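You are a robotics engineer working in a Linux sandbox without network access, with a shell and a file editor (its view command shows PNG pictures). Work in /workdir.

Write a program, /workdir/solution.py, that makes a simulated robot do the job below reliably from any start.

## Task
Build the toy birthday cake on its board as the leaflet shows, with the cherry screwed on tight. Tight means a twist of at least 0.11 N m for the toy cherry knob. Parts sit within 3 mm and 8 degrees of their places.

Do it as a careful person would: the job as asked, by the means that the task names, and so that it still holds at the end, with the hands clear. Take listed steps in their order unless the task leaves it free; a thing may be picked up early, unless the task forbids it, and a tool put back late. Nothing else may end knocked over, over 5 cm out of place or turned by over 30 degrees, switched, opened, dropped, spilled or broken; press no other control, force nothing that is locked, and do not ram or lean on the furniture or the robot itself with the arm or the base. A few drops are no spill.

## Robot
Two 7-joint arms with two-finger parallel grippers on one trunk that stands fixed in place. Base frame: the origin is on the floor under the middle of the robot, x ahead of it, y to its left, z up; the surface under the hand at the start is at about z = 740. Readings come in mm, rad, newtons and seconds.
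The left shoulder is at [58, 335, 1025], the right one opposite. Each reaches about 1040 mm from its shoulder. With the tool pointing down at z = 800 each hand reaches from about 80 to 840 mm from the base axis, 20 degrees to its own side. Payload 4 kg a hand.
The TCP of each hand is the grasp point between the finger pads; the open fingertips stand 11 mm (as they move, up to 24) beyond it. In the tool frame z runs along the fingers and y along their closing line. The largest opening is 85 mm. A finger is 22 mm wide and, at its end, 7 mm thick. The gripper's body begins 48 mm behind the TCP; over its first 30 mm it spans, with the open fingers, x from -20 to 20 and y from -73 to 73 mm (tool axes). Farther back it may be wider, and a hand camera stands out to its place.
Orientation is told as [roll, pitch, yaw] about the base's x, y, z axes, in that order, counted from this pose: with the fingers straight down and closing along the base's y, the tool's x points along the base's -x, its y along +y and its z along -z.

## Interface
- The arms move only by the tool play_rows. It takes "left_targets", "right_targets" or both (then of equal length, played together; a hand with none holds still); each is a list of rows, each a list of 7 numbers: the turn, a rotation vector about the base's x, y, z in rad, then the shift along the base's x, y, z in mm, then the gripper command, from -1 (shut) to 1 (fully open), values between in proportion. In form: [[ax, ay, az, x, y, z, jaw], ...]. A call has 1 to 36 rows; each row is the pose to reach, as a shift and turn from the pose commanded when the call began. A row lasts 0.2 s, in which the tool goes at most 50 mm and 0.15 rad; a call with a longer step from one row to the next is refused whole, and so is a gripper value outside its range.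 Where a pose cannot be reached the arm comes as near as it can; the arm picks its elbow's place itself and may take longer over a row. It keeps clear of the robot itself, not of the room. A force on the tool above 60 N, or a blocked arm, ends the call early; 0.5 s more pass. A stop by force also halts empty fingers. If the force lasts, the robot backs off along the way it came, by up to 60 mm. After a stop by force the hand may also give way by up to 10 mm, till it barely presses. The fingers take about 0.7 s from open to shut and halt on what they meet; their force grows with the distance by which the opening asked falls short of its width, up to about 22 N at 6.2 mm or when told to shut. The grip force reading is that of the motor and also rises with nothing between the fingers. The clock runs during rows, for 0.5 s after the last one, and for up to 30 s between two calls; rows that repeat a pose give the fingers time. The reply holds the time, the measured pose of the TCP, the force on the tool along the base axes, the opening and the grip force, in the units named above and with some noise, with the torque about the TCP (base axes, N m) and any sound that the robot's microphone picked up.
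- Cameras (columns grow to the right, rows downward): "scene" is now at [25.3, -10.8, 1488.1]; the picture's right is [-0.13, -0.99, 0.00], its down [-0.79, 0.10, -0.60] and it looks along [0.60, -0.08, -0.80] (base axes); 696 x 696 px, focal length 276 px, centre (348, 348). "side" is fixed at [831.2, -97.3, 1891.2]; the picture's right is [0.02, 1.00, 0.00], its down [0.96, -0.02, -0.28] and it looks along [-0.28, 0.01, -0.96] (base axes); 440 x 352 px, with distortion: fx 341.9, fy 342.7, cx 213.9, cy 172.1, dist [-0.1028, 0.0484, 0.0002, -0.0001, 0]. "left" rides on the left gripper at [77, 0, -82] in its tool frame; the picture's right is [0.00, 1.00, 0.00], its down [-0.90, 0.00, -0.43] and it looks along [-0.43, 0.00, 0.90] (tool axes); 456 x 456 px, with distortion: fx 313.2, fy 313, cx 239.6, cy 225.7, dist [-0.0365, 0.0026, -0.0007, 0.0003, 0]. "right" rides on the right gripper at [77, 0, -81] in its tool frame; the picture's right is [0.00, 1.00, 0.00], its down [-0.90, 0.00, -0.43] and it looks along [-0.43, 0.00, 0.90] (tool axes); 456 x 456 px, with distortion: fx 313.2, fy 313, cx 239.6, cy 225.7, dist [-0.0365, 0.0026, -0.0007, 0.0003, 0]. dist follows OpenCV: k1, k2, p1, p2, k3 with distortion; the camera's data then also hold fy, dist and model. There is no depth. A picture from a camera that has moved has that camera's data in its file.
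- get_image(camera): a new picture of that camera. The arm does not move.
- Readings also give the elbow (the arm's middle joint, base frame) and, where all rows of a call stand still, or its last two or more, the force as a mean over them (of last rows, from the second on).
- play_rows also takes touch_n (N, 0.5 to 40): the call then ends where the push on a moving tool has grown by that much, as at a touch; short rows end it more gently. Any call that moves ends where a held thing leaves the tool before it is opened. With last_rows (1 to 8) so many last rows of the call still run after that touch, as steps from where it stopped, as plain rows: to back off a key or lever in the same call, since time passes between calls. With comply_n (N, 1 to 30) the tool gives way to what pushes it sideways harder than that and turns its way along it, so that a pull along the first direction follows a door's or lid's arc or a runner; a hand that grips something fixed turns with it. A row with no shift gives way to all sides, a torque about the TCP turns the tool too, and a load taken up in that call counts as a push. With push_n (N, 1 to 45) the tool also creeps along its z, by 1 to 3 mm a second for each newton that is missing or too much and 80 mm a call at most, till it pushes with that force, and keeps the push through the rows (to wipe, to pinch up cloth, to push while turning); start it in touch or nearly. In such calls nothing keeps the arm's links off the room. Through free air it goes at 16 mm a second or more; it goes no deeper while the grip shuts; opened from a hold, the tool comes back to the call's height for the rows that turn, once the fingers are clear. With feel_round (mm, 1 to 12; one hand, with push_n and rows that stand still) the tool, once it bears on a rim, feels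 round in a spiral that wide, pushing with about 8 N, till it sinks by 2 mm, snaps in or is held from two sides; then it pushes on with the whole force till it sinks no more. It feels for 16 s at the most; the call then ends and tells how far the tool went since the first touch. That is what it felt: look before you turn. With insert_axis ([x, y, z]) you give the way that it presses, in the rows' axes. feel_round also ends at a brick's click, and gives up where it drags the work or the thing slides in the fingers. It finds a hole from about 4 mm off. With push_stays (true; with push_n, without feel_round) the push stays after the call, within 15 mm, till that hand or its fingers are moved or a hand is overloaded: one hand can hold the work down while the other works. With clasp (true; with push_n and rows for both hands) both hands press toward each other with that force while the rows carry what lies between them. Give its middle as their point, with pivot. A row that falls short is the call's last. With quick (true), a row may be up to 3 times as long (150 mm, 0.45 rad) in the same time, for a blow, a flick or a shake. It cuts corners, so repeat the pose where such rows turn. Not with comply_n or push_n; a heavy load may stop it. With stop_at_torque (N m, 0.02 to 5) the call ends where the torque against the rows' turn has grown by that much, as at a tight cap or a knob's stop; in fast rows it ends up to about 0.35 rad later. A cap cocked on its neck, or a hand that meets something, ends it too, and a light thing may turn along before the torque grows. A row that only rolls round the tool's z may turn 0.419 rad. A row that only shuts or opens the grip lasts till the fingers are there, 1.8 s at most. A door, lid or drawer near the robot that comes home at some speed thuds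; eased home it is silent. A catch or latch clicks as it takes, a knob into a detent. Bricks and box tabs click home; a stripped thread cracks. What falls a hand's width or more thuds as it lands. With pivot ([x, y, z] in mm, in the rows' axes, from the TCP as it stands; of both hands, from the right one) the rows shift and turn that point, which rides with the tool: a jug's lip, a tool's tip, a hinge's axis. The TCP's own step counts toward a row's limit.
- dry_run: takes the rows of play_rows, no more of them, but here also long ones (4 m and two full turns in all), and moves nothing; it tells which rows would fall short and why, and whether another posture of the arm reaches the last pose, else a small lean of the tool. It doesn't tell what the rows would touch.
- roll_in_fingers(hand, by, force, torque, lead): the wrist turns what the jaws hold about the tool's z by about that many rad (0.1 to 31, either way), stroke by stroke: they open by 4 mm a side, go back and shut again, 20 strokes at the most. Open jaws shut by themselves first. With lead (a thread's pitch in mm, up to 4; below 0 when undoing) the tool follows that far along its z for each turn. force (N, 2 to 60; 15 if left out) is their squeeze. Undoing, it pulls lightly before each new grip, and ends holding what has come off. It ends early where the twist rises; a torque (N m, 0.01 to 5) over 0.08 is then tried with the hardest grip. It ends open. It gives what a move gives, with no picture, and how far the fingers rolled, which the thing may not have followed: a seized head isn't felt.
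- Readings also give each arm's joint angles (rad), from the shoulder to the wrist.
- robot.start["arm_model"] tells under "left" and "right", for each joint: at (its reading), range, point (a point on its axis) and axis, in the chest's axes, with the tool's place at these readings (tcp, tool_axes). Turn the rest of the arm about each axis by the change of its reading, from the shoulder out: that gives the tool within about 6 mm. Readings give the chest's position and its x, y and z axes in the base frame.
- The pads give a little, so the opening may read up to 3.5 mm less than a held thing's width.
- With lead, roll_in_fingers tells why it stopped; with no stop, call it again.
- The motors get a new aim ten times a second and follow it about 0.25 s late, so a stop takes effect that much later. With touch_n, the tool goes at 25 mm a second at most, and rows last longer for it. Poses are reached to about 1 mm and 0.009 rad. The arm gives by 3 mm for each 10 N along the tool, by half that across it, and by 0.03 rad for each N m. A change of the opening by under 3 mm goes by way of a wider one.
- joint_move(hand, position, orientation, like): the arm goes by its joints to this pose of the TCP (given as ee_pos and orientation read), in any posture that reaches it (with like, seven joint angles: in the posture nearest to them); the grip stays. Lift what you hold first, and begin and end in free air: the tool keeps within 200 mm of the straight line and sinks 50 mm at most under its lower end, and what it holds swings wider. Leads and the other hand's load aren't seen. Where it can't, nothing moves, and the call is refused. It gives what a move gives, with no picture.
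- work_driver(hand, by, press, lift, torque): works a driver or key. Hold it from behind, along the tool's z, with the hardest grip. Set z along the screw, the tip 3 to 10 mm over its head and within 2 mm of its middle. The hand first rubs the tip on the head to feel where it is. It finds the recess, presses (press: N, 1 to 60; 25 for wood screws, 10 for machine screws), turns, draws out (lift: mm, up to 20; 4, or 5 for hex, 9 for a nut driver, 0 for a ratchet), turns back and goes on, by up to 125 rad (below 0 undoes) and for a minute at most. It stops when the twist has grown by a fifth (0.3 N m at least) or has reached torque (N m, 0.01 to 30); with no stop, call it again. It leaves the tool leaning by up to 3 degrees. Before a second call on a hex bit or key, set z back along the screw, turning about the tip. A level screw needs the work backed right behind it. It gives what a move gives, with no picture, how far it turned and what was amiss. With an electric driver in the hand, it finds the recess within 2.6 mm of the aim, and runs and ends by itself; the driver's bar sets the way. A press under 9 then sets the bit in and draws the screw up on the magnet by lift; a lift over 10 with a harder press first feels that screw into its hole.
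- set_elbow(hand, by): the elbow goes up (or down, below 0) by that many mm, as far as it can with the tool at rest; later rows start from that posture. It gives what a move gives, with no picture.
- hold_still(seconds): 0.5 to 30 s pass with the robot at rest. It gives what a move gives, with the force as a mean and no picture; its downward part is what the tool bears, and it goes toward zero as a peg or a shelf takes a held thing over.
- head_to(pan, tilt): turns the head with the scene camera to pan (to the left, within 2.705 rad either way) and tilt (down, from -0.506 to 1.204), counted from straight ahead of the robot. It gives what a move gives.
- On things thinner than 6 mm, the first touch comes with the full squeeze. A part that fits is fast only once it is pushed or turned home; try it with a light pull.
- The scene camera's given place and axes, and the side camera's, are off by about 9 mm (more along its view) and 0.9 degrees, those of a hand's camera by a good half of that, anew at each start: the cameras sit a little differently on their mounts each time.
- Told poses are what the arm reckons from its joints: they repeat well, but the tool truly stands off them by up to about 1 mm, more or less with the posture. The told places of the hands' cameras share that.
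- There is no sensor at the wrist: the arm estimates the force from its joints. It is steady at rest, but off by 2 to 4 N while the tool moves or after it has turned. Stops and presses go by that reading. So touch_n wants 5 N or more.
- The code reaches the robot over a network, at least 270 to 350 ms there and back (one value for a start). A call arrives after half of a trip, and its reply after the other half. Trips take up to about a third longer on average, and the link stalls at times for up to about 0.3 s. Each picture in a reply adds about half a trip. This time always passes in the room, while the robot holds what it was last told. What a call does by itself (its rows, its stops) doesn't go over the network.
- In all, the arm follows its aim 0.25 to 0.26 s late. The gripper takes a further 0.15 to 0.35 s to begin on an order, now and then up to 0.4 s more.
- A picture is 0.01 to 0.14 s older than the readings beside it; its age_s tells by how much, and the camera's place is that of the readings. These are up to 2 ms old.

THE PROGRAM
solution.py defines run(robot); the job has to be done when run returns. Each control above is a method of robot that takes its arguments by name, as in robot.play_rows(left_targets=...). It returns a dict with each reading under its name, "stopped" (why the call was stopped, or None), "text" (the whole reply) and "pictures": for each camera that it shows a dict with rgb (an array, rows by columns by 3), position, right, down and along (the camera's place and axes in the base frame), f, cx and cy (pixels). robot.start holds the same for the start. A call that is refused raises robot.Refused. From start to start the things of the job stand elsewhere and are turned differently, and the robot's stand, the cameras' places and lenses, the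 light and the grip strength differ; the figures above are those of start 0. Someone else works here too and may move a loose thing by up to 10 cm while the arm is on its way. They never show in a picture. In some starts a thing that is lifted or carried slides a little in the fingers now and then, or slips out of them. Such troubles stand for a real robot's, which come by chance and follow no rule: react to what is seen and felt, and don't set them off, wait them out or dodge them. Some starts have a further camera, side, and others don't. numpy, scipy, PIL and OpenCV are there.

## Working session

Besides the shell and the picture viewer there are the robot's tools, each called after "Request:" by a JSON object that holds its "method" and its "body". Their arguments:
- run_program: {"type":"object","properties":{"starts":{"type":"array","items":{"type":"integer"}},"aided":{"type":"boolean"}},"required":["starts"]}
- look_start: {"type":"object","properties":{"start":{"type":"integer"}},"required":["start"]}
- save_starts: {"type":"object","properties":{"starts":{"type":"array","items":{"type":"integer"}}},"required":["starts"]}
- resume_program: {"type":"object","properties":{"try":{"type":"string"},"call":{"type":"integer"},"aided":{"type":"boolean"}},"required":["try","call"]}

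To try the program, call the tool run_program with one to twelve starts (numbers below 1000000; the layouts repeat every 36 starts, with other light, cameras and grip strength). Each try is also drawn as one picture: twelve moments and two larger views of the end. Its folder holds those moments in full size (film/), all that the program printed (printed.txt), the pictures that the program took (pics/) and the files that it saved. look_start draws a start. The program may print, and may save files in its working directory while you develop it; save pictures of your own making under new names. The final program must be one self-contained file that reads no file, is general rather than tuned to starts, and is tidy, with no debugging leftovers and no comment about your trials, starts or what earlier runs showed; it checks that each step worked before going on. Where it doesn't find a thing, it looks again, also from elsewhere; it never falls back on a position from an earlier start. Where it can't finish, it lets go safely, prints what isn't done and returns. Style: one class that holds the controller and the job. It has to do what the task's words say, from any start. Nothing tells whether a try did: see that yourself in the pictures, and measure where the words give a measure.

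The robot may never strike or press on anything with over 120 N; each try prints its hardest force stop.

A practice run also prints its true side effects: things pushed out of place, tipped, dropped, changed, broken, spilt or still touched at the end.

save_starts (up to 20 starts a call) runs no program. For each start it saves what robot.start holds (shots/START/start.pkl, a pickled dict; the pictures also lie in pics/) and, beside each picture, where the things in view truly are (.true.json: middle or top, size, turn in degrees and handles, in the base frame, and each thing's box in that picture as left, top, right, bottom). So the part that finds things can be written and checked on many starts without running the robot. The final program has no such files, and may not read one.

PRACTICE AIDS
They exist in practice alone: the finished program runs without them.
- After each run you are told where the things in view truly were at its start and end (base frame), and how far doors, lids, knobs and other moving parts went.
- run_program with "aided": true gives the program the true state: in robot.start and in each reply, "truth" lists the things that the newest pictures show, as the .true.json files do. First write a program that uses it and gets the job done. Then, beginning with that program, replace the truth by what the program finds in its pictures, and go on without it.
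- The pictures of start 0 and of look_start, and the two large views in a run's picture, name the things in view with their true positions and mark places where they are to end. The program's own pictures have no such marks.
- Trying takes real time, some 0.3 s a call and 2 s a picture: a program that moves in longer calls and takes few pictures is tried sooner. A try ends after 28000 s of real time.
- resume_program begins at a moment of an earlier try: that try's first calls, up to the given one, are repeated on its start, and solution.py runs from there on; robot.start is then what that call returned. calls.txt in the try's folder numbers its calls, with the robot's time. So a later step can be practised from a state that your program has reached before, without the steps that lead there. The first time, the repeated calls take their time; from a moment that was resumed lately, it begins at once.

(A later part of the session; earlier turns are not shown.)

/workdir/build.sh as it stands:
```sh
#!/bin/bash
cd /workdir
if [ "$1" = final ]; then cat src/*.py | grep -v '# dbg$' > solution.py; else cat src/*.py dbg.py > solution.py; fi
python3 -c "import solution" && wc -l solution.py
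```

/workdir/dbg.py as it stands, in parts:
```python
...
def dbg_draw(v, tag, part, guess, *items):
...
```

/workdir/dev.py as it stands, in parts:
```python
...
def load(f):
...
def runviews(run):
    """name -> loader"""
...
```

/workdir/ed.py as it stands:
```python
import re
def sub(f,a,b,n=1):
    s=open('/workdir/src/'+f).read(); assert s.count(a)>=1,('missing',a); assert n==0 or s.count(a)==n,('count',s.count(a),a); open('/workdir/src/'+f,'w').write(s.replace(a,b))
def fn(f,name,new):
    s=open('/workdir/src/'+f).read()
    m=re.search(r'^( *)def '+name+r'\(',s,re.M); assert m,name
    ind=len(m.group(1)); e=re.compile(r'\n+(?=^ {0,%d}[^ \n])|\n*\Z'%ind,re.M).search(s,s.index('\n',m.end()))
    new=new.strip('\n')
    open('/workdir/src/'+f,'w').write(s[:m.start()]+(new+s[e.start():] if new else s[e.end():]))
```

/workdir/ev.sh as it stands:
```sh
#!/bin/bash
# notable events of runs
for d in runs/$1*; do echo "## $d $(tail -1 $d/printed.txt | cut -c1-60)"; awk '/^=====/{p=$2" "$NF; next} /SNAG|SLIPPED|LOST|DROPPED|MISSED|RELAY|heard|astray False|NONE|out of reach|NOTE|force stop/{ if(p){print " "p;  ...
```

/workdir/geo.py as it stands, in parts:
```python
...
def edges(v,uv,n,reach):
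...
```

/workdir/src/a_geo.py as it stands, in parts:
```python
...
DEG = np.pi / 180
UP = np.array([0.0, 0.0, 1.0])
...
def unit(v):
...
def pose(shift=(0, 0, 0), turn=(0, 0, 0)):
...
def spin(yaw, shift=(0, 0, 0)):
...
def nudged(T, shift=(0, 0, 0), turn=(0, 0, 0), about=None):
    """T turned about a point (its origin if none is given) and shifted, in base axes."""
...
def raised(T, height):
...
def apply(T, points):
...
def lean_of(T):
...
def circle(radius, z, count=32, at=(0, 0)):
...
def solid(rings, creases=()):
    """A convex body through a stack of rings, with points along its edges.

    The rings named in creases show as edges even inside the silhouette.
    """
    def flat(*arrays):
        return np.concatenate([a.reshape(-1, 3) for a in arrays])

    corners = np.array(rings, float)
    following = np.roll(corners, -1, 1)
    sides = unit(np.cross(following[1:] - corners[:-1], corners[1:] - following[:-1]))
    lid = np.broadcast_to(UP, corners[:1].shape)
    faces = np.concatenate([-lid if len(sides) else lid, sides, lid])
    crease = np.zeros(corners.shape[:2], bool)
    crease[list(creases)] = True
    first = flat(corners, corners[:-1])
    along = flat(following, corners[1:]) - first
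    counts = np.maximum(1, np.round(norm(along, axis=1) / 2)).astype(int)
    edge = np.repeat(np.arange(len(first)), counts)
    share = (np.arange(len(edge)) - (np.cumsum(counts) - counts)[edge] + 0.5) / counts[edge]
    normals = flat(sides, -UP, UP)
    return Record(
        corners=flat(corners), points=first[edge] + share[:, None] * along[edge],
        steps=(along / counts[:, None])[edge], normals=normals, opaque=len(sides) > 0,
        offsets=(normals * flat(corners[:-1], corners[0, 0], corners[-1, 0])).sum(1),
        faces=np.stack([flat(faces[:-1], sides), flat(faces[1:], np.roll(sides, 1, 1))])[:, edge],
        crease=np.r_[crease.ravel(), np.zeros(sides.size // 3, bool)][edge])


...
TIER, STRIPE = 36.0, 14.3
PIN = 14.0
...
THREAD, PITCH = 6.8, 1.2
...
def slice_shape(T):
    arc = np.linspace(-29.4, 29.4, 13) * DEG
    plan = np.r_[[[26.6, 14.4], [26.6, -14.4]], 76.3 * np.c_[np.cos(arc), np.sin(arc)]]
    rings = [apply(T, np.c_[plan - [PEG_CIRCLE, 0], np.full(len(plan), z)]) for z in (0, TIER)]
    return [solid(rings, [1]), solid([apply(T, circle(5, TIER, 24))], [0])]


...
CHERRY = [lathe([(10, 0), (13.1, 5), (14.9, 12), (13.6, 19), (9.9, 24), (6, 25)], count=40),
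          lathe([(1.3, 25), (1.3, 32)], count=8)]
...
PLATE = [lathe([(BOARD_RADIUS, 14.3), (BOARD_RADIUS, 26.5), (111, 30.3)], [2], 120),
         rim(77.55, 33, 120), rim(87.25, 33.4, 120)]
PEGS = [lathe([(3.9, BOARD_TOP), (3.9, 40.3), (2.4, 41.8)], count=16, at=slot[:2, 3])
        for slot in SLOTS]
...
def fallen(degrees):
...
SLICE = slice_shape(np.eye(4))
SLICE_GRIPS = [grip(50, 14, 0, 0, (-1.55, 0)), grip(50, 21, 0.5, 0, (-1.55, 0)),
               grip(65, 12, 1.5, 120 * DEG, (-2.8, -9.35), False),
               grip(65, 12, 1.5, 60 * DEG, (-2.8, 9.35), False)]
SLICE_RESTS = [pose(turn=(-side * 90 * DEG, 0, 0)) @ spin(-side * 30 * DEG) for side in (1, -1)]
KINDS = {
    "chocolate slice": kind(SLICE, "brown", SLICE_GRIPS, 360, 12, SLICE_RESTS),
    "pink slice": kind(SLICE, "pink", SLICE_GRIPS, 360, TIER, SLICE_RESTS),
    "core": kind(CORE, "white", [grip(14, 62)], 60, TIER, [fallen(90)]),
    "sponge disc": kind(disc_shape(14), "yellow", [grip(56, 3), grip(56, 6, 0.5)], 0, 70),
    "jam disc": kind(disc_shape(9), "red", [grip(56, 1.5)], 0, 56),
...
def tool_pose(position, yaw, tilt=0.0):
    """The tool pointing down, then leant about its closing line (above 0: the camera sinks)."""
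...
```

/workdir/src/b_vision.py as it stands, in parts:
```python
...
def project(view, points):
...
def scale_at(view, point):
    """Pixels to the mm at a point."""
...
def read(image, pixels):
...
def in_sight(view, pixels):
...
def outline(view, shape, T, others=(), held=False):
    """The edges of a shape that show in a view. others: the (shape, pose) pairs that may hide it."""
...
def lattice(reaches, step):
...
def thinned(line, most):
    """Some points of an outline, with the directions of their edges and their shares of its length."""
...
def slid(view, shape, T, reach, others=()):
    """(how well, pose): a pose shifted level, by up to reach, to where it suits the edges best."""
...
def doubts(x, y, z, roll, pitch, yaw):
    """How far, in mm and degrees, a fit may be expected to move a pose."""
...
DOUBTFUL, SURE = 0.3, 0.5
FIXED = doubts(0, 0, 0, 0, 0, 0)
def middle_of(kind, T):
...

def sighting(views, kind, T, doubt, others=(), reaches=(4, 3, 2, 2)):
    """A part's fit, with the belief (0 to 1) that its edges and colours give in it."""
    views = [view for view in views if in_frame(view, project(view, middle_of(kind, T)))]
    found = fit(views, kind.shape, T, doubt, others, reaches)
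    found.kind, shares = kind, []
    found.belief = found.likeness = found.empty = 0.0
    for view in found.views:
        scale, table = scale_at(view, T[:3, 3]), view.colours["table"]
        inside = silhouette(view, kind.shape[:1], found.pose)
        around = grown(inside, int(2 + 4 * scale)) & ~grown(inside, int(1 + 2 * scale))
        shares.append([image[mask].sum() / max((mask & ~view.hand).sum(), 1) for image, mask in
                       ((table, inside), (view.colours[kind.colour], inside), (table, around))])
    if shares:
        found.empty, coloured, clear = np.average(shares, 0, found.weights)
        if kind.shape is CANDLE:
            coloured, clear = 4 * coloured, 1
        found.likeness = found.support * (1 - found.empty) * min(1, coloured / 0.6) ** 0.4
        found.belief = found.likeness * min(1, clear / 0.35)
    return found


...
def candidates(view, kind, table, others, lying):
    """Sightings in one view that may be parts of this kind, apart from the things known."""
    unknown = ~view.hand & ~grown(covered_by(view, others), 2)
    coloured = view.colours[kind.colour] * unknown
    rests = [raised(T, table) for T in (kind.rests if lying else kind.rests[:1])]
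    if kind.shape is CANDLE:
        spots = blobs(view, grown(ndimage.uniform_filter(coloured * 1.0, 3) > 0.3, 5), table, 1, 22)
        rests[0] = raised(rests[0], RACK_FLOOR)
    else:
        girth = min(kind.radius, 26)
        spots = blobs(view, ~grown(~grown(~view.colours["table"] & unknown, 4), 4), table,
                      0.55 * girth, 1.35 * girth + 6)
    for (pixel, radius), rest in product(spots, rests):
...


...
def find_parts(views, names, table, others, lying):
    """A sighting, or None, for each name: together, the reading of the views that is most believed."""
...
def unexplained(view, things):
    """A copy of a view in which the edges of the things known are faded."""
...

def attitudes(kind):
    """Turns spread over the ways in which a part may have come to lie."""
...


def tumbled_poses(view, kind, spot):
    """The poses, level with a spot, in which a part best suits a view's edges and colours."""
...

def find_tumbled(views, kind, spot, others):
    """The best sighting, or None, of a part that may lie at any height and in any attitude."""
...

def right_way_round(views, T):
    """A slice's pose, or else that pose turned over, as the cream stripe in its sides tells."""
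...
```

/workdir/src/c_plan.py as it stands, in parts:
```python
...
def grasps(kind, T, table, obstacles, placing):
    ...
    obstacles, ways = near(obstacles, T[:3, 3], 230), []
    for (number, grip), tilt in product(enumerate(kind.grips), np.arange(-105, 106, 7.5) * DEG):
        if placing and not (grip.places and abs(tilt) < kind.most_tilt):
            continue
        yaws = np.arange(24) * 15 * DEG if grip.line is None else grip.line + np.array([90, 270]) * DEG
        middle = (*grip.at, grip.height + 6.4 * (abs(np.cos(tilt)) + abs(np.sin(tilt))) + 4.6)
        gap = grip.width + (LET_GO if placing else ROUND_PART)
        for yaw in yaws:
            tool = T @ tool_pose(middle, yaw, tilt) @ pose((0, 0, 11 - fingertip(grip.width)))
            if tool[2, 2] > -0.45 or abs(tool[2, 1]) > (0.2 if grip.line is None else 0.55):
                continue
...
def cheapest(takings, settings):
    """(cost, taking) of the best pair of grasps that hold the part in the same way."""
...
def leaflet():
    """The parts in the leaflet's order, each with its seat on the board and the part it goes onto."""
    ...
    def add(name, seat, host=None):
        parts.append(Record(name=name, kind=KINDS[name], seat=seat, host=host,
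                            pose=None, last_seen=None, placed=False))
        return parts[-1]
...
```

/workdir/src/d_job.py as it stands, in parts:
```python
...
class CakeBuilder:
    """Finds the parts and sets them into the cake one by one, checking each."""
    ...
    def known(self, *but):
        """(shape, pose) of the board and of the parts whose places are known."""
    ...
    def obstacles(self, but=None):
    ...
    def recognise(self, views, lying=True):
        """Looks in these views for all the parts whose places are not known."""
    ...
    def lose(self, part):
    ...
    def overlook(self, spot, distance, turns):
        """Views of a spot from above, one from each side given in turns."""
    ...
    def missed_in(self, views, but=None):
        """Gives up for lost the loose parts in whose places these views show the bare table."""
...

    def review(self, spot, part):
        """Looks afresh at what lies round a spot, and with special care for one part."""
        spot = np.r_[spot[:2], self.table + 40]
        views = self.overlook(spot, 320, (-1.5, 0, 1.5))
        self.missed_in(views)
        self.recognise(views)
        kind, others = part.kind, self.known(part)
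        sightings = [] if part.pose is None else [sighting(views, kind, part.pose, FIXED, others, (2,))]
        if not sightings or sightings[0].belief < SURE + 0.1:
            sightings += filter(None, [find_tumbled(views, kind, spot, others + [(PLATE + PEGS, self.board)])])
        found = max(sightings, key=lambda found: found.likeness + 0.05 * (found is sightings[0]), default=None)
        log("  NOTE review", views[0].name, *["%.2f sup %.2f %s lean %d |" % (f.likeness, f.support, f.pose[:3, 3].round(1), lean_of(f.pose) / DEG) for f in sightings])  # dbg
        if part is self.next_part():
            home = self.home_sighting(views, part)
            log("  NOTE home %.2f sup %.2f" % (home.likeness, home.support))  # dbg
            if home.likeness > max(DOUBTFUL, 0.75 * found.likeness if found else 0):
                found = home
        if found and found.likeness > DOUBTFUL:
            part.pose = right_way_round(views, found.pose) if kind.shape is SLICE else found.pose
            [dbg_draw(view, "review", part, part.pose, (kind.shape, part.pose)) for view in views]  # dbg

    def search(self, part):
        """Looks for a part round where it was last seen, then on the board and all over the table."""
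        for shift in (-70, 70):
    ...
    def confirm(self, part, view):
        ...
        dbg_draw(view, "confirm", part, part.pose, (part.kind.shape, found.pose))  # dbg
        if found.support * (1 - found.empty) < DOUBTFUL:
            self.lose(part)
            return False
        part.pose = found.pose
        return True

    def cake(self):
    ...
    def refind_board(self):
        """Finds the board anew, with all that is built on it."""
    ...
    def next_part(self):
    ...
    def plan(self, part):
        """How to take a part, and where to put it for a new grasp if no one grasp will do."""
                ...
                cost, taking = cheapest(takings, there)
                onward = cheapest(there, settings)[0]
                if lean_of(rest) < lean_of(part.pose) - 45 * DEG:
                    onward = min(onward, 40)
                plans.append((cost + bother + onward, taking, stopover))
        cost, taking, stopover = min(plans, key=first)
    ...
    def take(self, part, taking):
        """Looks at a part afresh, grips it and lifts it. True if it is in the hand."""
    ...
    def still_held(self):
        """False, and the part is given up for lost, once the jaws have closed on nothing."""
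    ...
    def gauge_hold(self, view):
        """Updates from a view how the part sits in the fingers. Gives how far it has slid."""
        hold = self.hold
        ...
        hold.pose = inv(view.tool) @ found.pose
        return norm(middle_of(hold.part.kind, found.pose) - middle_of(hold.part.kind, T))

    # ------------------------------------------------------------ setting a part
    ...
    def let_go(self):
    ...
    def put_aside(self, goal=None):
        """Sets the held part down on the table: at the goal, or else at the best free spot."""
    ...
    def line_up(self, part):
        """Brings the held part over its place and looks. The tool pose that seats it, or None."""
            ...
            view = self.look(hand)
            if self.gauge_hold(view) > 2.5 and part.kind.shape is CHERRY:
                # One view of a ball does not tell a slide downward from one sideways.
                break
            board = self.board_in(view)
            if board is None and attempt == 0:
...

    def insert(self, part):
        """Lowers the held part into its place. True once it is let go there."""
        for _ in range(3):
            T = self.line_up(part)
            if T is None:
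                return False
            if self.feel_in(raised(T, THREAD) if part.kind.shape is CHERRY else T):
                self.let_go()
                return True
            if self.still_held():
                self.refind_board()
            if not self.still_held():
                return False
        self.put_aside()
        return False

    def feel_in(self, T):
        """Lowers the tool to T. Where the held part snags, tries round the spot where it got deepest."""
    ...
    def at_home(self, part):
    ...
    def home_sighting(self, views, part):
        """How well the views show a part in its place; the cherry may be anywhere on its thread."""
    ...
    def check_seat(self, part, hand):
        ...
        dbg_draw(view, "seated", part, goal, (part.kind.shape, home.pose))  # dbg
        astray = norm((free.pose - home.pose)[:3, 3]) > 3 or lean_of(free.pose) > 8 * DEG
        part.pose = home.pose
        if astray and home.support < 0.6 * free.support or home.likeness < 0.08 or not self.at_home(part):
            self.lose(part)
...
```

```bash
cd /workdir && cat > t.py <<'E'
from ed import *
V,J,P,G='b_vision.py','d_job.py','c_plan.py','a_geo.py'
sub(G,'''    lid = np.broadcast_to(UP, corners[:1].shape)
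''','''    lid = np.broadcast_to(unit(np.cross(corners[0], following[0]).sum(0)), corners[:1].shape)
''')
sub(G,'''    return [solid(rings, [1]), solid([apply(T, circle(5, TIER, 24))], [0])]
''','''    mouths = circle(5, TIER, 24), circle(5, 0, 24)[::-1]
    return [solid(rings, [0, 1])] + [solid([apply(T, mouth)], [0]) for mouth in mouths]
''')
sub(G,'''for side in (1, -1)]
KINDS''','''for side in (1, -1)]
SLICE_RESTS += [fallen(90), fallen(-90), fallen(180)]
KINDS''')
sub(V,'''def sighting(''','''def colour_of(view, kind, upright):
    """How far each pixel has a part's colour. A pink slice is yellow below its icing."""
    sponge = kind is KINDS["pink slice"] and not upright
    return view.colours[kind.colour] + float(sponge) * view.colours["yellow"]


def sighting(''')
sub(V,'''        shares.append([image[mask].sum() / max((mask & ~view.hand).sum(), 1) for image, mask in
                       ((table, inside), (view.colours[kind.colour], inside), (table, around))])
''','''        colour = colour_of(view, kind, lean_of(T) < 30 * DEG)
        shares.append([image[mask].sum() / max((mask & ~view.hand).sum(), 1)
                       for image, mask in ((table, inside), (colour, inside), (table, around))])
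''')
sub(V,'coloured = view.colours[kind.colour] * unknown','coloured = colour_of(view, kind, not lying) * unknown')
fn(V,'attitudes','''
def attitudes(kind, step):
    """Turns, about a step apart, over the ways in which a part may have come to lie."""
    for lean in np.arange(0, (91 if kind.shape is SLICE else 127) * DEG, step):
        for way in np.linspace(0, 2 * np.pi, int(2 * np.pi * np.sin(lean) / step) + 1, endpoint=False):
            for yaw in np.arange(0, kind.step or DEG, step):
                yield spin(way) @ pose(turn=(0, lean, 0)) @ spin(yaw)
''')
fn(V,'tumbled_poses','''
def tumbled_poses(views, kind, centre, shifts, step):
    """A few poses, shifted so from a centre, in which a part best suits all the views together."""
    spots = centre + shifts
    colour = np.mean([read(np.minimum(4 * ndimage.uniform_filter(colour_of(view, kind, False), 11), 1),
                           project(view, spots)) for view in views], 0)
    spots, weights = spots[colour > 0.45], np.sqrt(colour[colour > 0.45])
    if not len(spots):
        return []
    tables, matches, chosen = [], [], []
    for view in views:
        depths = (np.r_[[centre], spots] - view.camera[:3, 3]) @ view.camera[:3, 2]
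        zooms, zoom = np.unique(np.round(depths[0] / depths[1:] * 16) / 16, return_inverse=True)
        pixels = np.clip(2 * np.round(project(view, spots) / 2), 0, view.size - 1).astype(int)
        cells, cell = np.unique(np.c_[pixels @ (1, view.size[0]), zoom], axis=0, return_inverse=True)
        tables.append((view, zooms[:, None, None], cells, cell.ravel()))
    for turned in attitudes(kind, step):
        T, fits = nudged(turned, centre - middle_of(kind, turned)), 0
        for view, zooms, cells, cell in tables:
            points, ways, shares = thinned(outline(view, kind.shape, T, held=True), 70)
            offsets = np.round(zooms * (project(view, points) - project(view, centre))).astype(int)
            at = offsets @ (1, view.size[0]) + ways * view.hand.size
            fits = fits + (view.edges.take(cells[:, :1] + at[cells[:, 1]], mode="clip") @ shares)[cell]
        best = np.argmax(fits * weights)
        matches.append((fits[best] * weights[best], spots[best], nudged(T, spots[best] - centre)))
    for _, spot, T in sorted(matches, key=first, reverse=True):
        if len(chosen) < 24 and sum(norm(spot - other) < 20 for other, _ in chosen) < 8:
            chosen.append((spot, T))
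    return [T for _, T in chosen]
''')
fn(V,'find_tumbled','''
def find_tumbled(views, kind, centre, others):
    """The best sighting, or None, of a part that may lie at any height and in any attitude."""
    fresh, best = [unexplained(view, others) for view in views], None
    for shifts, step in ((lattice((140, 140, 54), 3), 18 * DEG), (lattice((12, 12, 16), 2), 11.25 * DEG)):
        for T in tumbled_poses(fresh, kind, centre, shifts, step):
            found = sighting(views, kind, T, doubts(3, 3, 3, 6, 6, 6), others, (5, 4, 3, 3, 2, 2))
            own = all(norm(middle_of(kind, A) - middle_of(kind, found.pose)) > (25 if shape is SLICE else 9)
                      for shape, A in others if shape is kind.shape)
            if own and found.seen > 0.5 and len(found.views) > 1 and (not best or found.likeness > best.likeness):
                best = found
        if not best or best.likeness > 0.75:
            break
        centre = middle_of(kind, best.pose)
    return best
''')
fn(J,'review','''
    def review(self, spot, part):
        """Looks afresh at what lies round a spot, and with special care for one part."""
        spot = np.r_[spot[:2], self.table + 55]
        views = self.overlook(spot, 320, (-1.5, 0, 1.5))
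        self.missed_in(views)
        kind, others, ranked = part.kind, self.known(part), [(DOUBTFUL, None)]
        if part is self.next_part():
            home = self.home_sighting(views, part)
            ranked.append((1.3 * home.likeness, home.pose))
        if max(ranked, key=first)[0] < 0.75:
            self.recognise(views)
        if part.pose is not None:
            ranked.append((1.1 * sighting(views, kind, part.pose, FIXED, others, (2,)).likeness, part.pose))
        if max(ranked, key=first)[0] < 0.75:
            found = find_tumbled(views, kind, spot, others + [(PLATE + PEGS, self.board)])
            ranked += [(found.likeness, found.pose)] if found else []
        part.pose, part.reviewed = max(ranked, key=first)[1], True
        if part.pose is not None and kind.shape is SLICE and upside_down(views, part.pose):
            part.pose = part.pose @ TURNED_OVER
        log("  NOTE review", views[0].name, *["%.2f %s lean %d |" % (f, T[:3, 3].round(1), lean_of(T) / DEG) for f, T in ranked[1:]], part.pose is not None and int(lean_of(part.pose) / DEG))  # dbg
        [dbg_draw(view, "review", part, part.pose, (kind.shape, part.pose)) for view in views if part.pose is not None]  # dbg
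''')
fn(V,'right_way_round','''
def upside_down(views, T):
    """Whether the cream stripe in a slice's sides shows its top to be where this pose has its foot."""
    foot, normals = np.split(SLICE[0].corners, 2)[0], SLICE[0].normals[:-2] @ T[:3, :3].T
    middles, contrasts = (foot + np.roll(foot, -1, 0)) / 2, [T[2, 2]]
    for view in views:
        stripe, mirrored = (project(view, apply(T, middles + z * UP)) for z in (STRIPE, TIER - STRIPE))
        shown = (normals @ unit(view.camera[:3, 3] - T[:3, 3]) > 0.45) & in_sight(view, stripe)
        contrasts.extend((read(view.tone, stripe) - read(view.tone, mirrored))[shown, 2])
    upside_down.last = np.round(contrasts, 1)  # dbg
    return np.mean(contrasts) < -0.3 * T[2, 2]
''')
sub(G,'SLICE_GRIPS =','''TURNED_OVER = pose(TIER * UP, (np.pi, 0, 0))
SLICE_GRIPS =''')
sub(P,'placed=False))','reviewed=False, placed=False))')
sub(J,'''        if found.support * (1 - found.empty) < DOUBTFUL:
            self.lose(part)
            return False
        part.pose = found.pose
        return True
''','''        if found.support * (1 - found.empty) < (DOUBTFUL if part.reviewed else SURE):
            self.lose(part)
            return False
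        part.pose, part.reviewed = found.pose, False
        return True
''')
sub(J,'''        astray = norm((free.pose - home.pose)[:3, 3]) > 3 or lean_of(free.pose) > 8 * DEG
''','')
sub(J,'if astray and home.support < 0.6 * free.support or home.likeness < 0.08 or not self.at_home(part):','if home.likeness < max(SURE, 0.62 * free.support) or not self.at_home(part):')
fn(J,'insert','''
    def insert(self, part):
        """Lowers the held part into its place. True once it is let go there."""
        for _ in range(3 if part.kind.entry == PIN else 2):
            T = self.line_up(part)
            if T is not None and self.feel_in(raised(T, THREAD) if part.kind.shape is CHERRY else T):
                self.let_go()
                return True
            if self.still_held():
                self.refind_board()
            if not self.still_held():
                return False
        self.put_aside()
        if part.pose is not None:
            self.lose(part)
        return False
''')
E
python3 t.py; cat >> dev.py <<'E'
def builder(run,k=-1):
    st=pickle.load(open(f'/workdir/runs/{run}/states.pkl','rb'))
    s=CakeBuilder.__new__(CakeBuilder); s.parts=leaflet(); s.hold=None
    d=dict(st[k])
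    for p,(T,pl) in zip(s.parts,d.pop('parts')): p.pose,p.placed=T,pl
    vars(s).update(d); return s
E
sed -i "s/    ps=re.findall(r'pic (p\\\\d+) (\\\\w+) (\[\\\\d.\]+)',open(d+'\/log.txt').read())/&; fs=fs[-len(ps):]/" dev.py; grep -n 'ps=re' dev.py
cat > t.py <<'E'
from dev import *
import time
def log(*a): print(*a)
get,st=runviews('015_start6')
for k,n,spot in ((2,11,(582,126)),(2,15,(568,124)),(3,22,(601,81)),(1,2,(532,79)),(4,50,(551,54))):
    s=builder('015_start6',k); part=s.next_part(); views=[get(n+i) for i in range(3)]
    t=time.time(); f=find_tumbled(views,part.kind,np.array([*spot,795.]),s.known(part)+[(PLATE+PEGS,s.board)])
    print(part.name,round(time.time()-t,1),f and (round(f.likeness,2),round(f.support,2),f.pose[:3,3],round(lean_of(f.pose)/DEG),upside_down(views,f.pose),upside_down.last))
    t=time.time(); f=find_parts(views,[part.name],s.table,s.known(part),True)[0]
    print('   table',round(time.time()-t,1),f and (round(f.belief,2),round(f.support,2),f.pose[:3,3],round(lean_of(f.pose)/DEG),upside_down(views,f.pose),upside_down.last))
E
OMP_NUM_THREADS=1 python3 t.py
```

```text
53:    ps=re.findall(r'pic (p\d+) (\w+) ([\d.]+)',open(d+'/log.txt').read()); fs=fs[-len(ps):]
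chocolate slice 27.0 (np.float64(0.86), 0.87, array([581.87, 124.83, 773.54]), 0, np.False_, array([1.]))
   table 0.0 None
chocolate slice 25.5 (np.float64(0.86), 0.88, array([582.21, 124.92, 773.4 ]), 1, np.False_, array([1.]))
   table 0.7 None
chocolate slice 52.7 (np.float64(0.86), 0.87, array([611.78,   4.15, 795.04]), 90, np.True_, array([ 0. , -5.9, -2.1, -5.5, -3.8, -5.8, -3.8]))
   table 0.0 None
chocolate slice 40.7 (np.float64(0.77), 0.81, array([437.37,  85.88, 764.97]), 90, np.True_, array([ 0. , -7.4, -7.2, -7.8, -8.3, -8.5, -8.6, -8.3, -8.2, -8.2, -8.1, -7.8, -5.3, -5.6, -7.2, -7.4, -7.3, -7.5, -3.1, -6.9]))
   table 3.1 (np.float64(0.76), 0.8, array([472.66,  78.43, 765.25]), 90, np.False_, array([-0. ,  7.8,  8.1,  8.2,  8.3,  8.2,  8.7,  8.5,  8.4,  7.6,  7.2,  7.4,  7.1,  7.3,  7.4,  7.3,  7.2,  5.5,  4.9,  6.6,  3. ]))
pink slice 75.0 (np.float64(0.4), 0.43, array([655.21,  18.26, 799.57]), 79, np.False_, array([ 0.2, -0.1, -0.4, -1. , -0.2,  0.5,  1.1,  0.7,  0.3, -0.3,  0.1,  0.3,  0.1, -0.3, -0.3, -0.2,  0. ,  0.5,  0.3, -0.3]))
   table 5.4 (np.float64(0.93), 0.93, array([360.37,  19.59, 775.61]), 180, np.False_, array([-1. ,  2.5,  2.3]))
```

```bash
cd /workdir && cat > t.py <<'E'
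from ed import *
V,J,P,G='b_vision.py','d_job.py','c_plan.py','a_geo.py'
sub(J,'''            ranked += [(found.likeness, found.pose)] if found else []
''','''            ranked += [(found.likeness, found.pose)] if found and found.likeness > 0.45 else []
''')
sub(J,'how the part sits in the fingers. Gives how far it has slid."""','how the part sits in the fingers. False if that is left in doubt."""')
sub(J,'''        return norm(middle_of(hold.part.kind, found.pose) - middle_of(hold.part.kind, T))
''','''        if shape is SLICE and found.support > SURE and upside_down([view], found.pose):
            log("  NOTE upside down")  # dbg
            hold.pose = hold.pose @ TURNED_OVER
        if shape is CHERRY:
            # One view of a ball does not tell a slide downward from one sideways.
            return norm(middle_of(hold.part.kind, found.pose - T)) < 2.5
        return shape is not SLICE or found.support > 0.45
''')
sub(J,'''            if self.gauge_hold(view) > 2.5 and part.kind.shape is CHERRY:
                # One view of a ball does not tell a slide downward from one sideways.
                break
''','''            if not self.gauge_hold(view):
                break
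''')
E
python3 t.py; ./build.sh; cat > t.py <<'E'
from dev import *
for run in sorted(glob.glob('runs/01[23]*')):
    run=run[5:]
    try: fits=pickle.load(open(f'runs/{run}/fits.pkl','rb'))
    except Exception as e: continue
    get,st=runviews(run); out=[]
    for n,tag,name,guess,T,si in fits:
        if tag=='hold' and 'slice' in name:
            v=get(n); a=upside_down([v],T); m=upside_down.last; b=upside_down([v],T@TURNED_OVER)
            out.append('%s%.1f/%d%s'%(name[0],m.mean(),len(m)-1,'!!'*int(a)+'?'*int(not b)))
    print(run,*out)
E
OMP_NUM_THREADS=1 python3 t.py
```

```text
1701 solution.py
013_start1 c1.0/0 c3.5/1 c3.7/1 p1.0/0 p2.1/1 p2.3/1 p2.5/1 p2.7/1
013_start22 c1.0/0 c4.5/1 c1.0/0 p2.2/1 p1.0/0 p2.7/7 p1.0/0
013_start3 c4.6/1 c2.2/1 c1.0/0 c1.0/0 p1.0/0 p1.9/1 p2.0/1 p1.9/1
013_start4 c4.5/1 c1.0/0 c5.0/1 p2.0/1 p2.2/1 p2.2/1
013_start5 c4.7/1 c4.7/1 c4.7/1 c4.8/1 c1.0/0 c5.0/1 c5.1/1 p2.3/1 p0.8/0 p1.0/0 p2.6/1 p-2.6/1!!? p2.7/1 p3.0/1 p2.4/1 p0.5/1 p0.8/1 p2.2/1 p2.6/1 p-1.6/1!!? p3.1/1 p1.3/1 p1.4/1
013_start6 c5.0/1 c5.0/1 c2.7/1 c2.6/1 p2.0/1 p2.1/1 p2.6/1
```

```bash
cd /workdir && cp t.py tflip.py && cat > t.py <<'E'
from ed import *
sub('b_vision.py','''        shown = (normals @ unit(view.camera[:3, 3] - T[:3, 3]) > 0.45) & in_sight(view, stripe)
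''','''        facing = (normals * unit(view.camera[:3, 3] - apply(T, middles))).sum(1)
        shown = (facing * scale_at(view, T[:3, 3]) > 0.45) & in_sight(view, stripe)
''')
E
python3 t.py; OMP_NUM_THREADS=1 python3 tflip.py; ./build.sh
```

```text
013_start1 c1.0/0 c3.5/1 c3.7/1 p1.0/0 p2.1/1 p2.3/1 p2.5/1 p2.7/1
013_start22 c3.7/1 c4.5/1 c2.3/1 p2.2/1 p1.8/1 p2.7/10 p1.1/1
013_start3 c4.6/1 c2.2/1 c1.0/0 c1.0/0 p2.2/1 p1.9/1 p2.0/1 p1.9/1
013_start4 c4.5/1 c3.2/1 c5.0/1 p2.0/1 p2.2/1 p2.2/1
013_start5 c4.7/1 c4.7/1 c4.7/1 c4.8/1 c1.0/0 c5.0/1 c5.1/1 p2.3/1 p0.8/0 p1.0/0 p2.6/1 p-2.6/1!! p2.9/2 p2.8/2 p2.4/1 p0.5/1 p0.8/1 p2.2/1 p2.6/1 p-1.3/2!!? p3.2/2 p1.3/1 p1.5/2
013_start6 c5.0/1 c5.0/1 c2.7/1 c2.6/1 p2.0/1 p2.1/1 p2.6/1
1702 solution.py
```

Request:
{"method": "resume_program", "body": {"try": "013_start6", "call": 131}}

```text
start 6: the program ran to its end; ended at 359 s after 21 calls; force stops 0; side effects: none; picture: runs/016_start6/film.png
truly, at the start (base frame, mm): chocolate toy slice middle [601.0, 239.0, 758.0], turned 58.0 degrees; pink toy slice middle [393.0, -61.0, 758.0], turned 85.0 degrees; chocolate toy slice middle [543.0, 365.0, 758.0], turned -112.0 degrees; pink toy slice middle [693.0, -415.0, 758.0], turned 103.0 degrees; chocolate toy slice middle [445.0, 83.0, 758.0], turned -113.0 degrees; pink toy slice middle [468.0, 253.0, 758.0], turned -24.0 degrees; six-sided toy cake core middle [340.0, -227.0, 793.0], turned 5.0 degrees; toy sponge disc middle [532.0, -165.0, 747.0], turned -120.0 degrees; toy jam disc middle [695.0, -315.0, 744.0], turned -101.0 degrees; toy cream disc middle [648.0, -215.0, 744.0], turned 153.0 degrees; toy sponge disc middle [834.0, -304.0, 747.0], turned 54.0 degrees; toy icing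 disc middle [528.0, -309.0, 746.0], turned -42.0 degrees; toy berry middle [631.0, 317.0, 761.0], turned 70.0 degrees; toy candle middle [725.0, 385.0, 783.0], turned -90.0 degrees; toy berry middle [702.0, 546.0, 761.0], turned -159.0 degrees; toy candle middle [725.0, 305.0, 783.0], turned -90.0 degrees
truly, at the end (base frame, mm): chocolate toy slice middle [576.0, 75.0, 788.0], turned 150.0 degrees; pink toy slice middle [415.0, -2.0, 758.0], turned 114.0 degrees; chocolate toy slice middle [620.0, -1.0, 788.0], turned -90.0 degrees; pink toy slice middle [693.0, -415.0, 758.0], turned 103.0 degrees; chocolate toy slice middle [664.0, 76.0, 788.0], turned 29.0 degrees; pink toy slice middle [468.0, 253.0, 758.0], turned -24.0 degrees; six-sided toy cake core middle [340.0, -227.0, 793.0], turned 5.0 degrees; toy sponge disc middle [532.0, -165.0, 747.0], turned -120.0 degrees; toy jam disc middle [695.0, -315.0, 744.0], turned -101.0 degrees; toy cream disc middle [648.0, -215.0, 744.0], turned 153.0 degrees; toy sponge disc middle [834.0, -304.0, 747.0], turned 54.0 degrees; toy icing disc middle [528.0, -309.0, 746.0], turned -42.0 degrees; toy berry middle [631.0, 317.0, 761.0], turned 70.0 degrees; toy candle middle [725.0, 385.0, 783.0], turned -90.0 degrees; toy berry middle [702.0, 546.0, 761.0], turned -159.0 degrees; toy candle middle [725.0, 305.0, 783.0], turned -90.0 degrees
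Stopped: a pink slice lies out of reach
Not done: pink slice, pink slice, pink slice, core, sponge disc, jam disc, cream disc, sponge disc, icing disc, cherry, berry, berry, berry, candle, candle, candle
```

```bash
cd /workdir && ./ev.sh 016 | grep -v DROPPED
```

```text
## runs/016_start6 Not done: pink slice, pink slice, pink slice, core, sponge d
 pink 294.7
  NOTE emulated drop at 111 mm [529.1  37.2 844.2]
  LOST pink slice [529.1  37.2 844.2]
  NOTE review p2 0.00 [620.1 102.4 769.6] lean 0 | 0.99 [414.7  -0.6 775.6] lean 179 | 179
```

```bash
cd /workdir && cat > t.py <<'E'
from ed import *
sub('c_plan.py','np.arange(-105, 106, 7.5)','np.arange(-150, 151, 7.5)')
E
python3 t.py; cat > tplan.py <<'E'
from dev import *
import time
last=[]
def log(*a): last[:]=a
rng=np.random.default_rng(int(sys.argv[1]))
for k in map(int,sys.argv[2:]):
    s=builder('013_start6',k+1); part=s.next_part()
    for ri,rest in enumerate(part.kind.rests):
        out=[]
        for n in range(6):
            obs=s.obstacles(part); tree=cKDTree(obs)
            for _ in range(500):
                a=rng.uniform(0,6.28)
                if n<4: r,z=rng.uniform(135,260),0
                elif n==4: r,z=98,30.5
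                else: r,z=45,66
                T=spin(rng.uniform(0,6.28))@rest; m=middle_of(part.kind,T)*(1,1,0)
                T=nudged(T,s.board[:3,3]+[r*np.cos(a),r*np.sin(a),z]-m)
                if n>=4 or tree.query(apply(T,part.kind.cloud))[0].min()>5 and T[0,3]<770: break
            part.pose=T; t=time.time()
            try: s.plan(part); out.append('%s%s'%(last[0].split()[1],'R%d'%last[-1][2] if last[-1] else ''))
            except RuntimeError: out.append('FAIL(%d,%d)'%tuple(T[:2,3]))
        print(part.name,ri,round(lean_of(rest)/DEG),*out,'t%.0f'%(time.time()-t),flush=True)
E
export OMP_NUM_THREADS=1; python3 tplan.py 1 3 > v/o1.txt & python3 tplan.py 1 6 8 12 13 16 > v/o2.txt; wait; cat v/o1.txt v/o2.txt
```

```text
Traceback (most recent call last):
  File "/workdir/tplan.py", line 21, in <module>
    try: s.plan(part); out.append('%s%s'%(last[0].split()[1],'R%d'%last[-1][2] if last[-1] else ''))
         ~~~~~~^^^^^^
  File "/workdir/src/d_job.py", line 394, in plan
    log("  plan %.1f (direct %.1f)" % (cost, plans[0][0]), taking.key[:2], round(taking.key[2] / DEG), part.pose[:3, 3], "pick %.1f" % taking.cost, "" if stopover is None else ("RELAY", stopover[:3, 3], round(lean_of(stopover) / DEG)))  # dbg
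    ^^^
NameError: name 'log' is not defined
Traceback (most recent call last):
  File "/workdir/tplan.py", line 21, in <module>
    try: s.plan(part); out.append('%s%s'%(last[0].split()[1],'R%d'%last[-1][2] if last[-1] else ''))
         ~~~~~~^^^^^^
  File "/workdir/src/d_job.py", line 394, in plan
    log("  plan %.1f (direct %.1f)" % (cost, plans[0][0]), taking.key[:2], round(taking.key[2] / DEG), part.pose[:3, 3], "pick %.1f" % taking.cost, "" if stopover is None else ("RELAY", stopover[:3, 3], round(lean_of(stopover) / DEG)))  # dbg
    ^^^
NameError: name 'log' is not defined
```

```bash
cd /workdir && sed -i 's/^rng=/import dev; dev.log=log\nrng=/' tplan.py; export OMP_NUM_THREADS=1; python3 tplan.py 1 3 > v/o1.txt & python3 tplan.py 1 6 8 12 13 16 > v/o2.txt; wait; cat v/o1.txt v/o2.txt
```

```text
pink slice 0 0 0.6 1.5 9.7R0 1.7 0.8 0.8 t0
pink slice 1 90 17.8R0 FAIL(761,188) 14.0R0 13.9R0 65.2R0 14.7R0 t15
pink slice 2 90 20.2R0 13.8R0 13.9R0 13.8R0 16.2R0 21.1R0 t16
pink slice 3 90 16.4R0 16.5R0 16.6R0 53.3R0 16.8R0 17.0R0 t16
pink slice 4 90 16.3R0 66.3R0 18.0R0 16.6R0 17.1R0 17.4R0 t15
pink slice 5 180 93.0R90 105.6R90 57.9R90 53.3R90 95.4R90 56.0R90 t15
core 0 0 0.1 0.1 0.0 0.0 0.0 0.0 t0
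core 1 90 3.5 8.0 4.1 3.5 49.9R90 3.9 t0
jam disc 0 0 0.1 0.1 0.0 0.0 0.1 0.0 t1
cherry 0 0 6.5R0 6.8R0 0.2 0.0 3.2 2.2 t1
cherry 1 110 FAIL(500,184) FAIL(596,229) FAIL(499,-73) FAIL(504,-96) FAIL(549,-11) FAIL(606,90) t3
berry 0 0 0.2 0.8 0.2 0.1 0.3 0.9 t1
berry 1 100 13.9R100 13.2R100 13.4R100 13.5R100 56.0R100 62.2R100 t4
candle 0 0 0.4 0.1 0.1 0.1 0.2 0.8 t2
candle 1 90 7.4 8.2 7.4 9.8R90 54.5R90 49.0 t8
```

```bash
cd /workdir && cat > t.py <<'E'
from ed import *
V,J,P,G='b_vision.py','d_job.py','c_plan.py','a_geo.py'
fn(G,'grip','''
def grip(width, height, cost=0.0, line=None, places=True):
    """A way to hold a part.

    line: for flat sides, a pose in the part whose x is the closing line; height: of the fingertips,
    over that pose or the part's foot; places: whether the part can be set into the cake so.
    """
    return Record(width=width, height=height, cost=cost, places=places, flat=line is not None,
                  frame=np.eye(4) if line is None else line)
''')
sub(G,'''SLICE_GRIPS = [grip(50, 14, 0, 0, (-1.55, 0)), grip(50, 21, 0.5, 0, (-1.55, 0)),
               grip(65, 12, 1.5, 120 * DEG, (-2.8, -9.35), False),
               grip(65, 12, 1.5, 60 * DEG, (-2.8, 9.35), False)]
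''','''SLICE_GRIPS = [grip(50, 14, 0, pose((-1.55, 0, 0))), grip(50, 21, 0.5, pose((-1.55, 0, 0))),
               grip(65, 12, 1.5, spin(120 * DEG, (-2.8, -9.35, 0)), False),
               grip(65, 12, 1.5, spin(60 * DEG, (-2.8, 9.35, 0)), False),
               grip(TIER, -12, 1, pose((0, 0, TIER / 2), (0, np.pi / 2, 0)), False)]
''')
sub(P,'''        yaws = np.arange(24) * 15 * DEG if grip.line is None else grip.line + np.array([90, 270]) * DEG
        middle = (*grip.at, grip.height''','''        middle = (0, 0, grip.height''')
sub(P,'''        for yaw in yaws:
            tool = T @ tool_pose(''','''        for yaw in np.arange(90, 450, 180 if grip.flat else 15) * DEG:
            tool = T @ grip.frame @ tool_pose(''')
sub(P,'(0.2 if grip.line is None else 0.55)','(0.55 if grip.flat else 0.2)')
sub(J,'''                onward = cheapest(there, settings)[0]
                if lean_of(rest) < lean_of(part.pose) - 45 * DEG:
                    onward = min(onward, 40)
''','''                onward = min(cheapest(there, settings)[0], 16 * lean_of(rest) or np.inf)
''')
E
python3 t.py; ./build.sh; export OMP_NUM_THREADS=1; python3 tplan.py 1 3 > v/o1.txt & python3 tplan.py 2 6 13 16 > v/o2.txt; wait; cat v/o1.txt v/o2.txt
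```

```text
1701 solution.py
pink slice 0 0 0.6 1.5 9.7R0 1.7 0.8 0.8 t0
pink slice 1 90 17.8R0 37.5R90 14.0R0 13.9R0 44.4R90 14.7R0 t19
pink slice 2 90 20.2R0 13.8R0 13.9R0 13.8R0 16.2R0 21.1R0 t16
pink slice 3 90 16.4R0 16.5R0 16.6R0 34.6R90 16.8R0 17.0R0 t16
pink slice 4 90 16.3R0 33.1R90 18.0R0 16.6R0 17.1R0 17.4R0 t16
pink slice 5 180 60.7R180 60.7R180 43.0R90 38.4R90 65.6R180 41.1R90 t16
core 0 0 0.0 0.0 0.0 0.1 0.0 0.1 t0
core 1 90 3.7 3.8 3.5 3.5 44.8 9.7R90 t5
berry 0 0 0.8 0.2 0.2 0.2 0.6 4.5 t1
berry 1 100 49.5R100 54.1R100 47.0 13.3R100 57.7R100 61.2R100 t4
candle 0 0 0.2 0.1 0.1 0.1 0.2 0.4 t2
candle 1 90 3.9 47.8R90 9.9R90 3.8 10.2R90 51.5R90 t8
```

Request:
{"method": "resume_program", "body": {"try": "013_start6", "call": 131}}

```text
start 6: the program ran to its end; ended at 1035 s after 209 calls; force stops 0; side effects: none; picture: runs/017_start6/film.png
truly, at the start (base frame, mm): chocolate toy slice middle [601.0, 239.0, 758.0], turned 58.0 degrees; pink toy slice middle [393.0, -61.0, 758.0], turned 85.0 degrees; chocolate toy slice middle [543.0, 365.0, 758.0], turned -112.0 degrees; pink toy slice middle [693.0, -415.0, 758.0], turned 103.0 degrees; chocolate toy slice middle [445.0, 83.0, 758.0], turned -113.0 degrees; pink toy slice middle [468.0, 253.0, 758.0], turned -24.0 degrees; six-sided toy cake core middle [340.0, -227.0, 793.0], turned 5.0 degrees; toy sponge disc middle [532.0, -165.0, 747.0], turned -120.0 degrees; toy jam disc middle [695.0, -315.0, 744.0], turned -101.0 degrees; toy cream disc middle [648.0, -215.0, 744.0], turned 153.0 degrees; toy sponge disc middle [834.0, -304.0, 747.0], turned 54.0 degrees; toy icing disc middle [528.0, -309.0, 746.0], turned -42.0 degrees; toy berry middle [631.0, 317.0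, 761.0], turned 70.0 degrees; toy candle middle [725.0, 385.0, 783.0], turned -90.0 degrees; toy berry middle [702.0, 546.0, 761.0], turned -159.0 degrees; toy candle middle [725.0, 305.0, 783.0], turned -90.0 degrees
truly, at the end (base frame, mm): chocolate toy slice middle [576.0, 75.0, 788.0], turned 150.0 degrees; pink toy slice middle [620.0, 101.0, 788.0], turned 90.0 degrees; chocolate toy slice middle [620.0, -1.0, 788.0], turned -90.0 degrees; pink toy slice middle [693.0, -415.0, 758.0], turned 103.0 degrees; chocolate toy slice middle [664.0, 76.0, 788.0], turned 29.0 degrees; pink toy slice middle [468.0, 253.0, 758.0], turned -24.0 degrees; six-sided toy cake core middle [340.0, -227.0, 793.0], turned 5.0 degrees; toy sponge disc middle [532.0, -165.0, 747.0], turned -120.0 degrees; toy jam disc middle [695.0, -315.0, 744.0], turned -101.0 degrees; toy cream disc middle [648.0, -215.0, 744.0], turned 153.0 degrees; toy sponge disc middle [834.0, -304.0, 747.0], turned 54.0 degrees; toy icing disc middle [528.0, -309.0, 746.0], turned -42.0 degrees; toy berry middle [631.0, 317.0, 761.0], turned 70.0 degrees; toy candle middle [729.0, 391.0, 783.0], turned -64.0 degrees; toy berry middle [702.0, 546.0, 761.0], turned -159.0 degrees; toy candle middle [728.0, 311.0, 783.0], turned -91.0 degrees
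Stopped: a pink slice could not be made fast in its place
Not done: pink slice, pink slice, pink slice, core, sponge disc, jam disc, cream disc, sponge disc, icing disc, cherry, berry, berry, berry, candle, candle, candle
```

```bash
cd /workdir && ./ev.sh 017 | grep -v DROPPED
```

```text
## runs/017_start6 Not done: pink slice, pink slice, pink slice, core, sponge d
 pink 294.7
  NOTE emulated drop at 139 mm [505.6  21.5 844.1]
  LOST pink slice [505.6  21.5 844.1]
  NOTE review p2 0.00 [620.6 102.8 769.6] lean 0 | 0.98 [425.2 -26.2 775.6] lean 179 | 0
  LOST pink slice [620.3 102.2 769.7]
  NOTE review p8 0.00 [620.5 102.3 769.7] lean 0 | 0.62 [709.4 276.1 765.2] lean 90 | 0.54 [714.4 236.3 730.1] lean 79 | 89
  plan 35.9 (direct inf) ('left', 4) -60 [745.4 275.8 765.2] pick 3.7 ('RELAY', array([380. ,  90. , 765.3]), 90)
  MISSED
  LOST pink slice [744.4 271.3 765.2]
  NOTE review p12 0.00 [620.5 102.1 769.6] lean 0 | 0.54 [743.5 343.2 762.9] lean 89 | 0.57 [706.5 239.1 744.2] lean 92 | 92
  plan 44.8 (direct inf) ('left', 2) -98 [706.5 239.1 744.2] pick 8.9 ('RELAY', array([450., -70., 766.]), 90)
  MISSED
  LOST pink slice [711.7 235.3 744.2]
  NOTE review p16 0.00 [620.5 102.1 769.7] lean 0 | 0.49 [710.7 258.8 766. ] lean 89 | 0.54 [706.8 273.8 739.2] lean 90 | 90
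  plan 68.4 (direct inf) ('left', 4) 7 [706.8 273.8 739.2] pick 36.2 ('RELAY', array([390.,   0., 766.]), 90)
  MISSED
  LOST pink slice [706.5 271.4 739.2]
  NOTE review p20 0.00 [620.4 102.2 769.7] lean 0 | 0.55 [708.2 427.5 765.3] lean 90 | 0.57 [707.4 363.  752.5] lean 94 | 94
  plan 36.9 (direct inf) ('left', 4) 7 [707.4 363.  752.5] pick 4.8 ('RELAY', array([380.,  90., 766.]), 90)
  MISSED
  LOST pink slice [707.4 357.7 752.5]
  NOTE review p24 0.01 [620.5 102.1 769.7] lean 0 | 0.58 [742.9 348.7 762.9] lean 89 | 0.69 [709.  417.  752.4] lean 91 | 91
  plan 36.6 (direct inf) ('left', 4) -7 [709.  417.  752.4] pick 4.4 ('RELAY', array([450., -70., 766.]), 90)
  MISSED
  LOST pink slice [708.4 416.8 752.4]
  NOTE review p28 0.00 [620.5 102.4 769.7] lean 0 | 0.56 [744.3 351.  762.9] lean 89 | 0.65 [709.1 419.6 744.4] lean 94 | 85
  plan 36.3 (direct inf) ('left', 4) 0 [745.  419.2 741.6] pick 4.2 ('RELAY', array([380.,  90., 766.]), 90)
  MISSED
  LOST pink slice [745.2 419.9 741.6]
  NOTE review p32 0.00 [620.3 102.4 769.7] lean 0 | 0.54 [711.7 423.7 762.8] lean 89 | 0.63 [743.4 420.6 737.3] lean 77 | 77
  plan 54.2 (direct inf) ('left', 2) 45 [743.4 420.6 737.3] pick 44.0 ('RELAY', array([380. ,  90. , 739.6]), 0)
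  MISSED
  LOST pink slice [743.4 420.  737.3]
  NOTE review p36 0.00 [620.4 102.3 769.7] lean 0 | 0.54 [712.2 421.8 762.9] lean 89 | 0.61 [744.  419.8 736.8] lean 77 | 77
  plan 53.8 (direct inf) ('left', 2) 45 [744.  419.8 736.8] pick 43.6 ('RELAY', array([380. ,  90. , 739.6]), 0)
  MISSED
  LOST pink slice [743.9 419.  736.8]
  NOTE review p40 0.00 [620.5 102.6 769.7] lean 0 | 0.53 [748.3 348.9 762.9] lean 90 | 0.60 [712.4 417.8 742.3] lean 90 | 89
  plan 36.4 (direct inf) ('left', 4) -135 [748.4 417.2 742. ] pick 2.5 ('RELAY', array([ 380. , -130. ,  762.9]), 90)
  MISSED
  LOST pink slice [748.1 416.2 742. ]
  NOTE review p44 0.00 [620.4 102.4 769.7] lean 0 | 0.53 [712.5 347.6 762.9] lean 89 | 0.61 [748.2 425.1 730.7] lean 86 | 86
  plan 15.3 (direct inf) ('left', 1) -52 [748.2 425.1 730.7] pick 5.6 ('RELAY', array([450. , -70. , 739.6]), 0)
  LOST pink slice [748.2 425.1 730.7]
```

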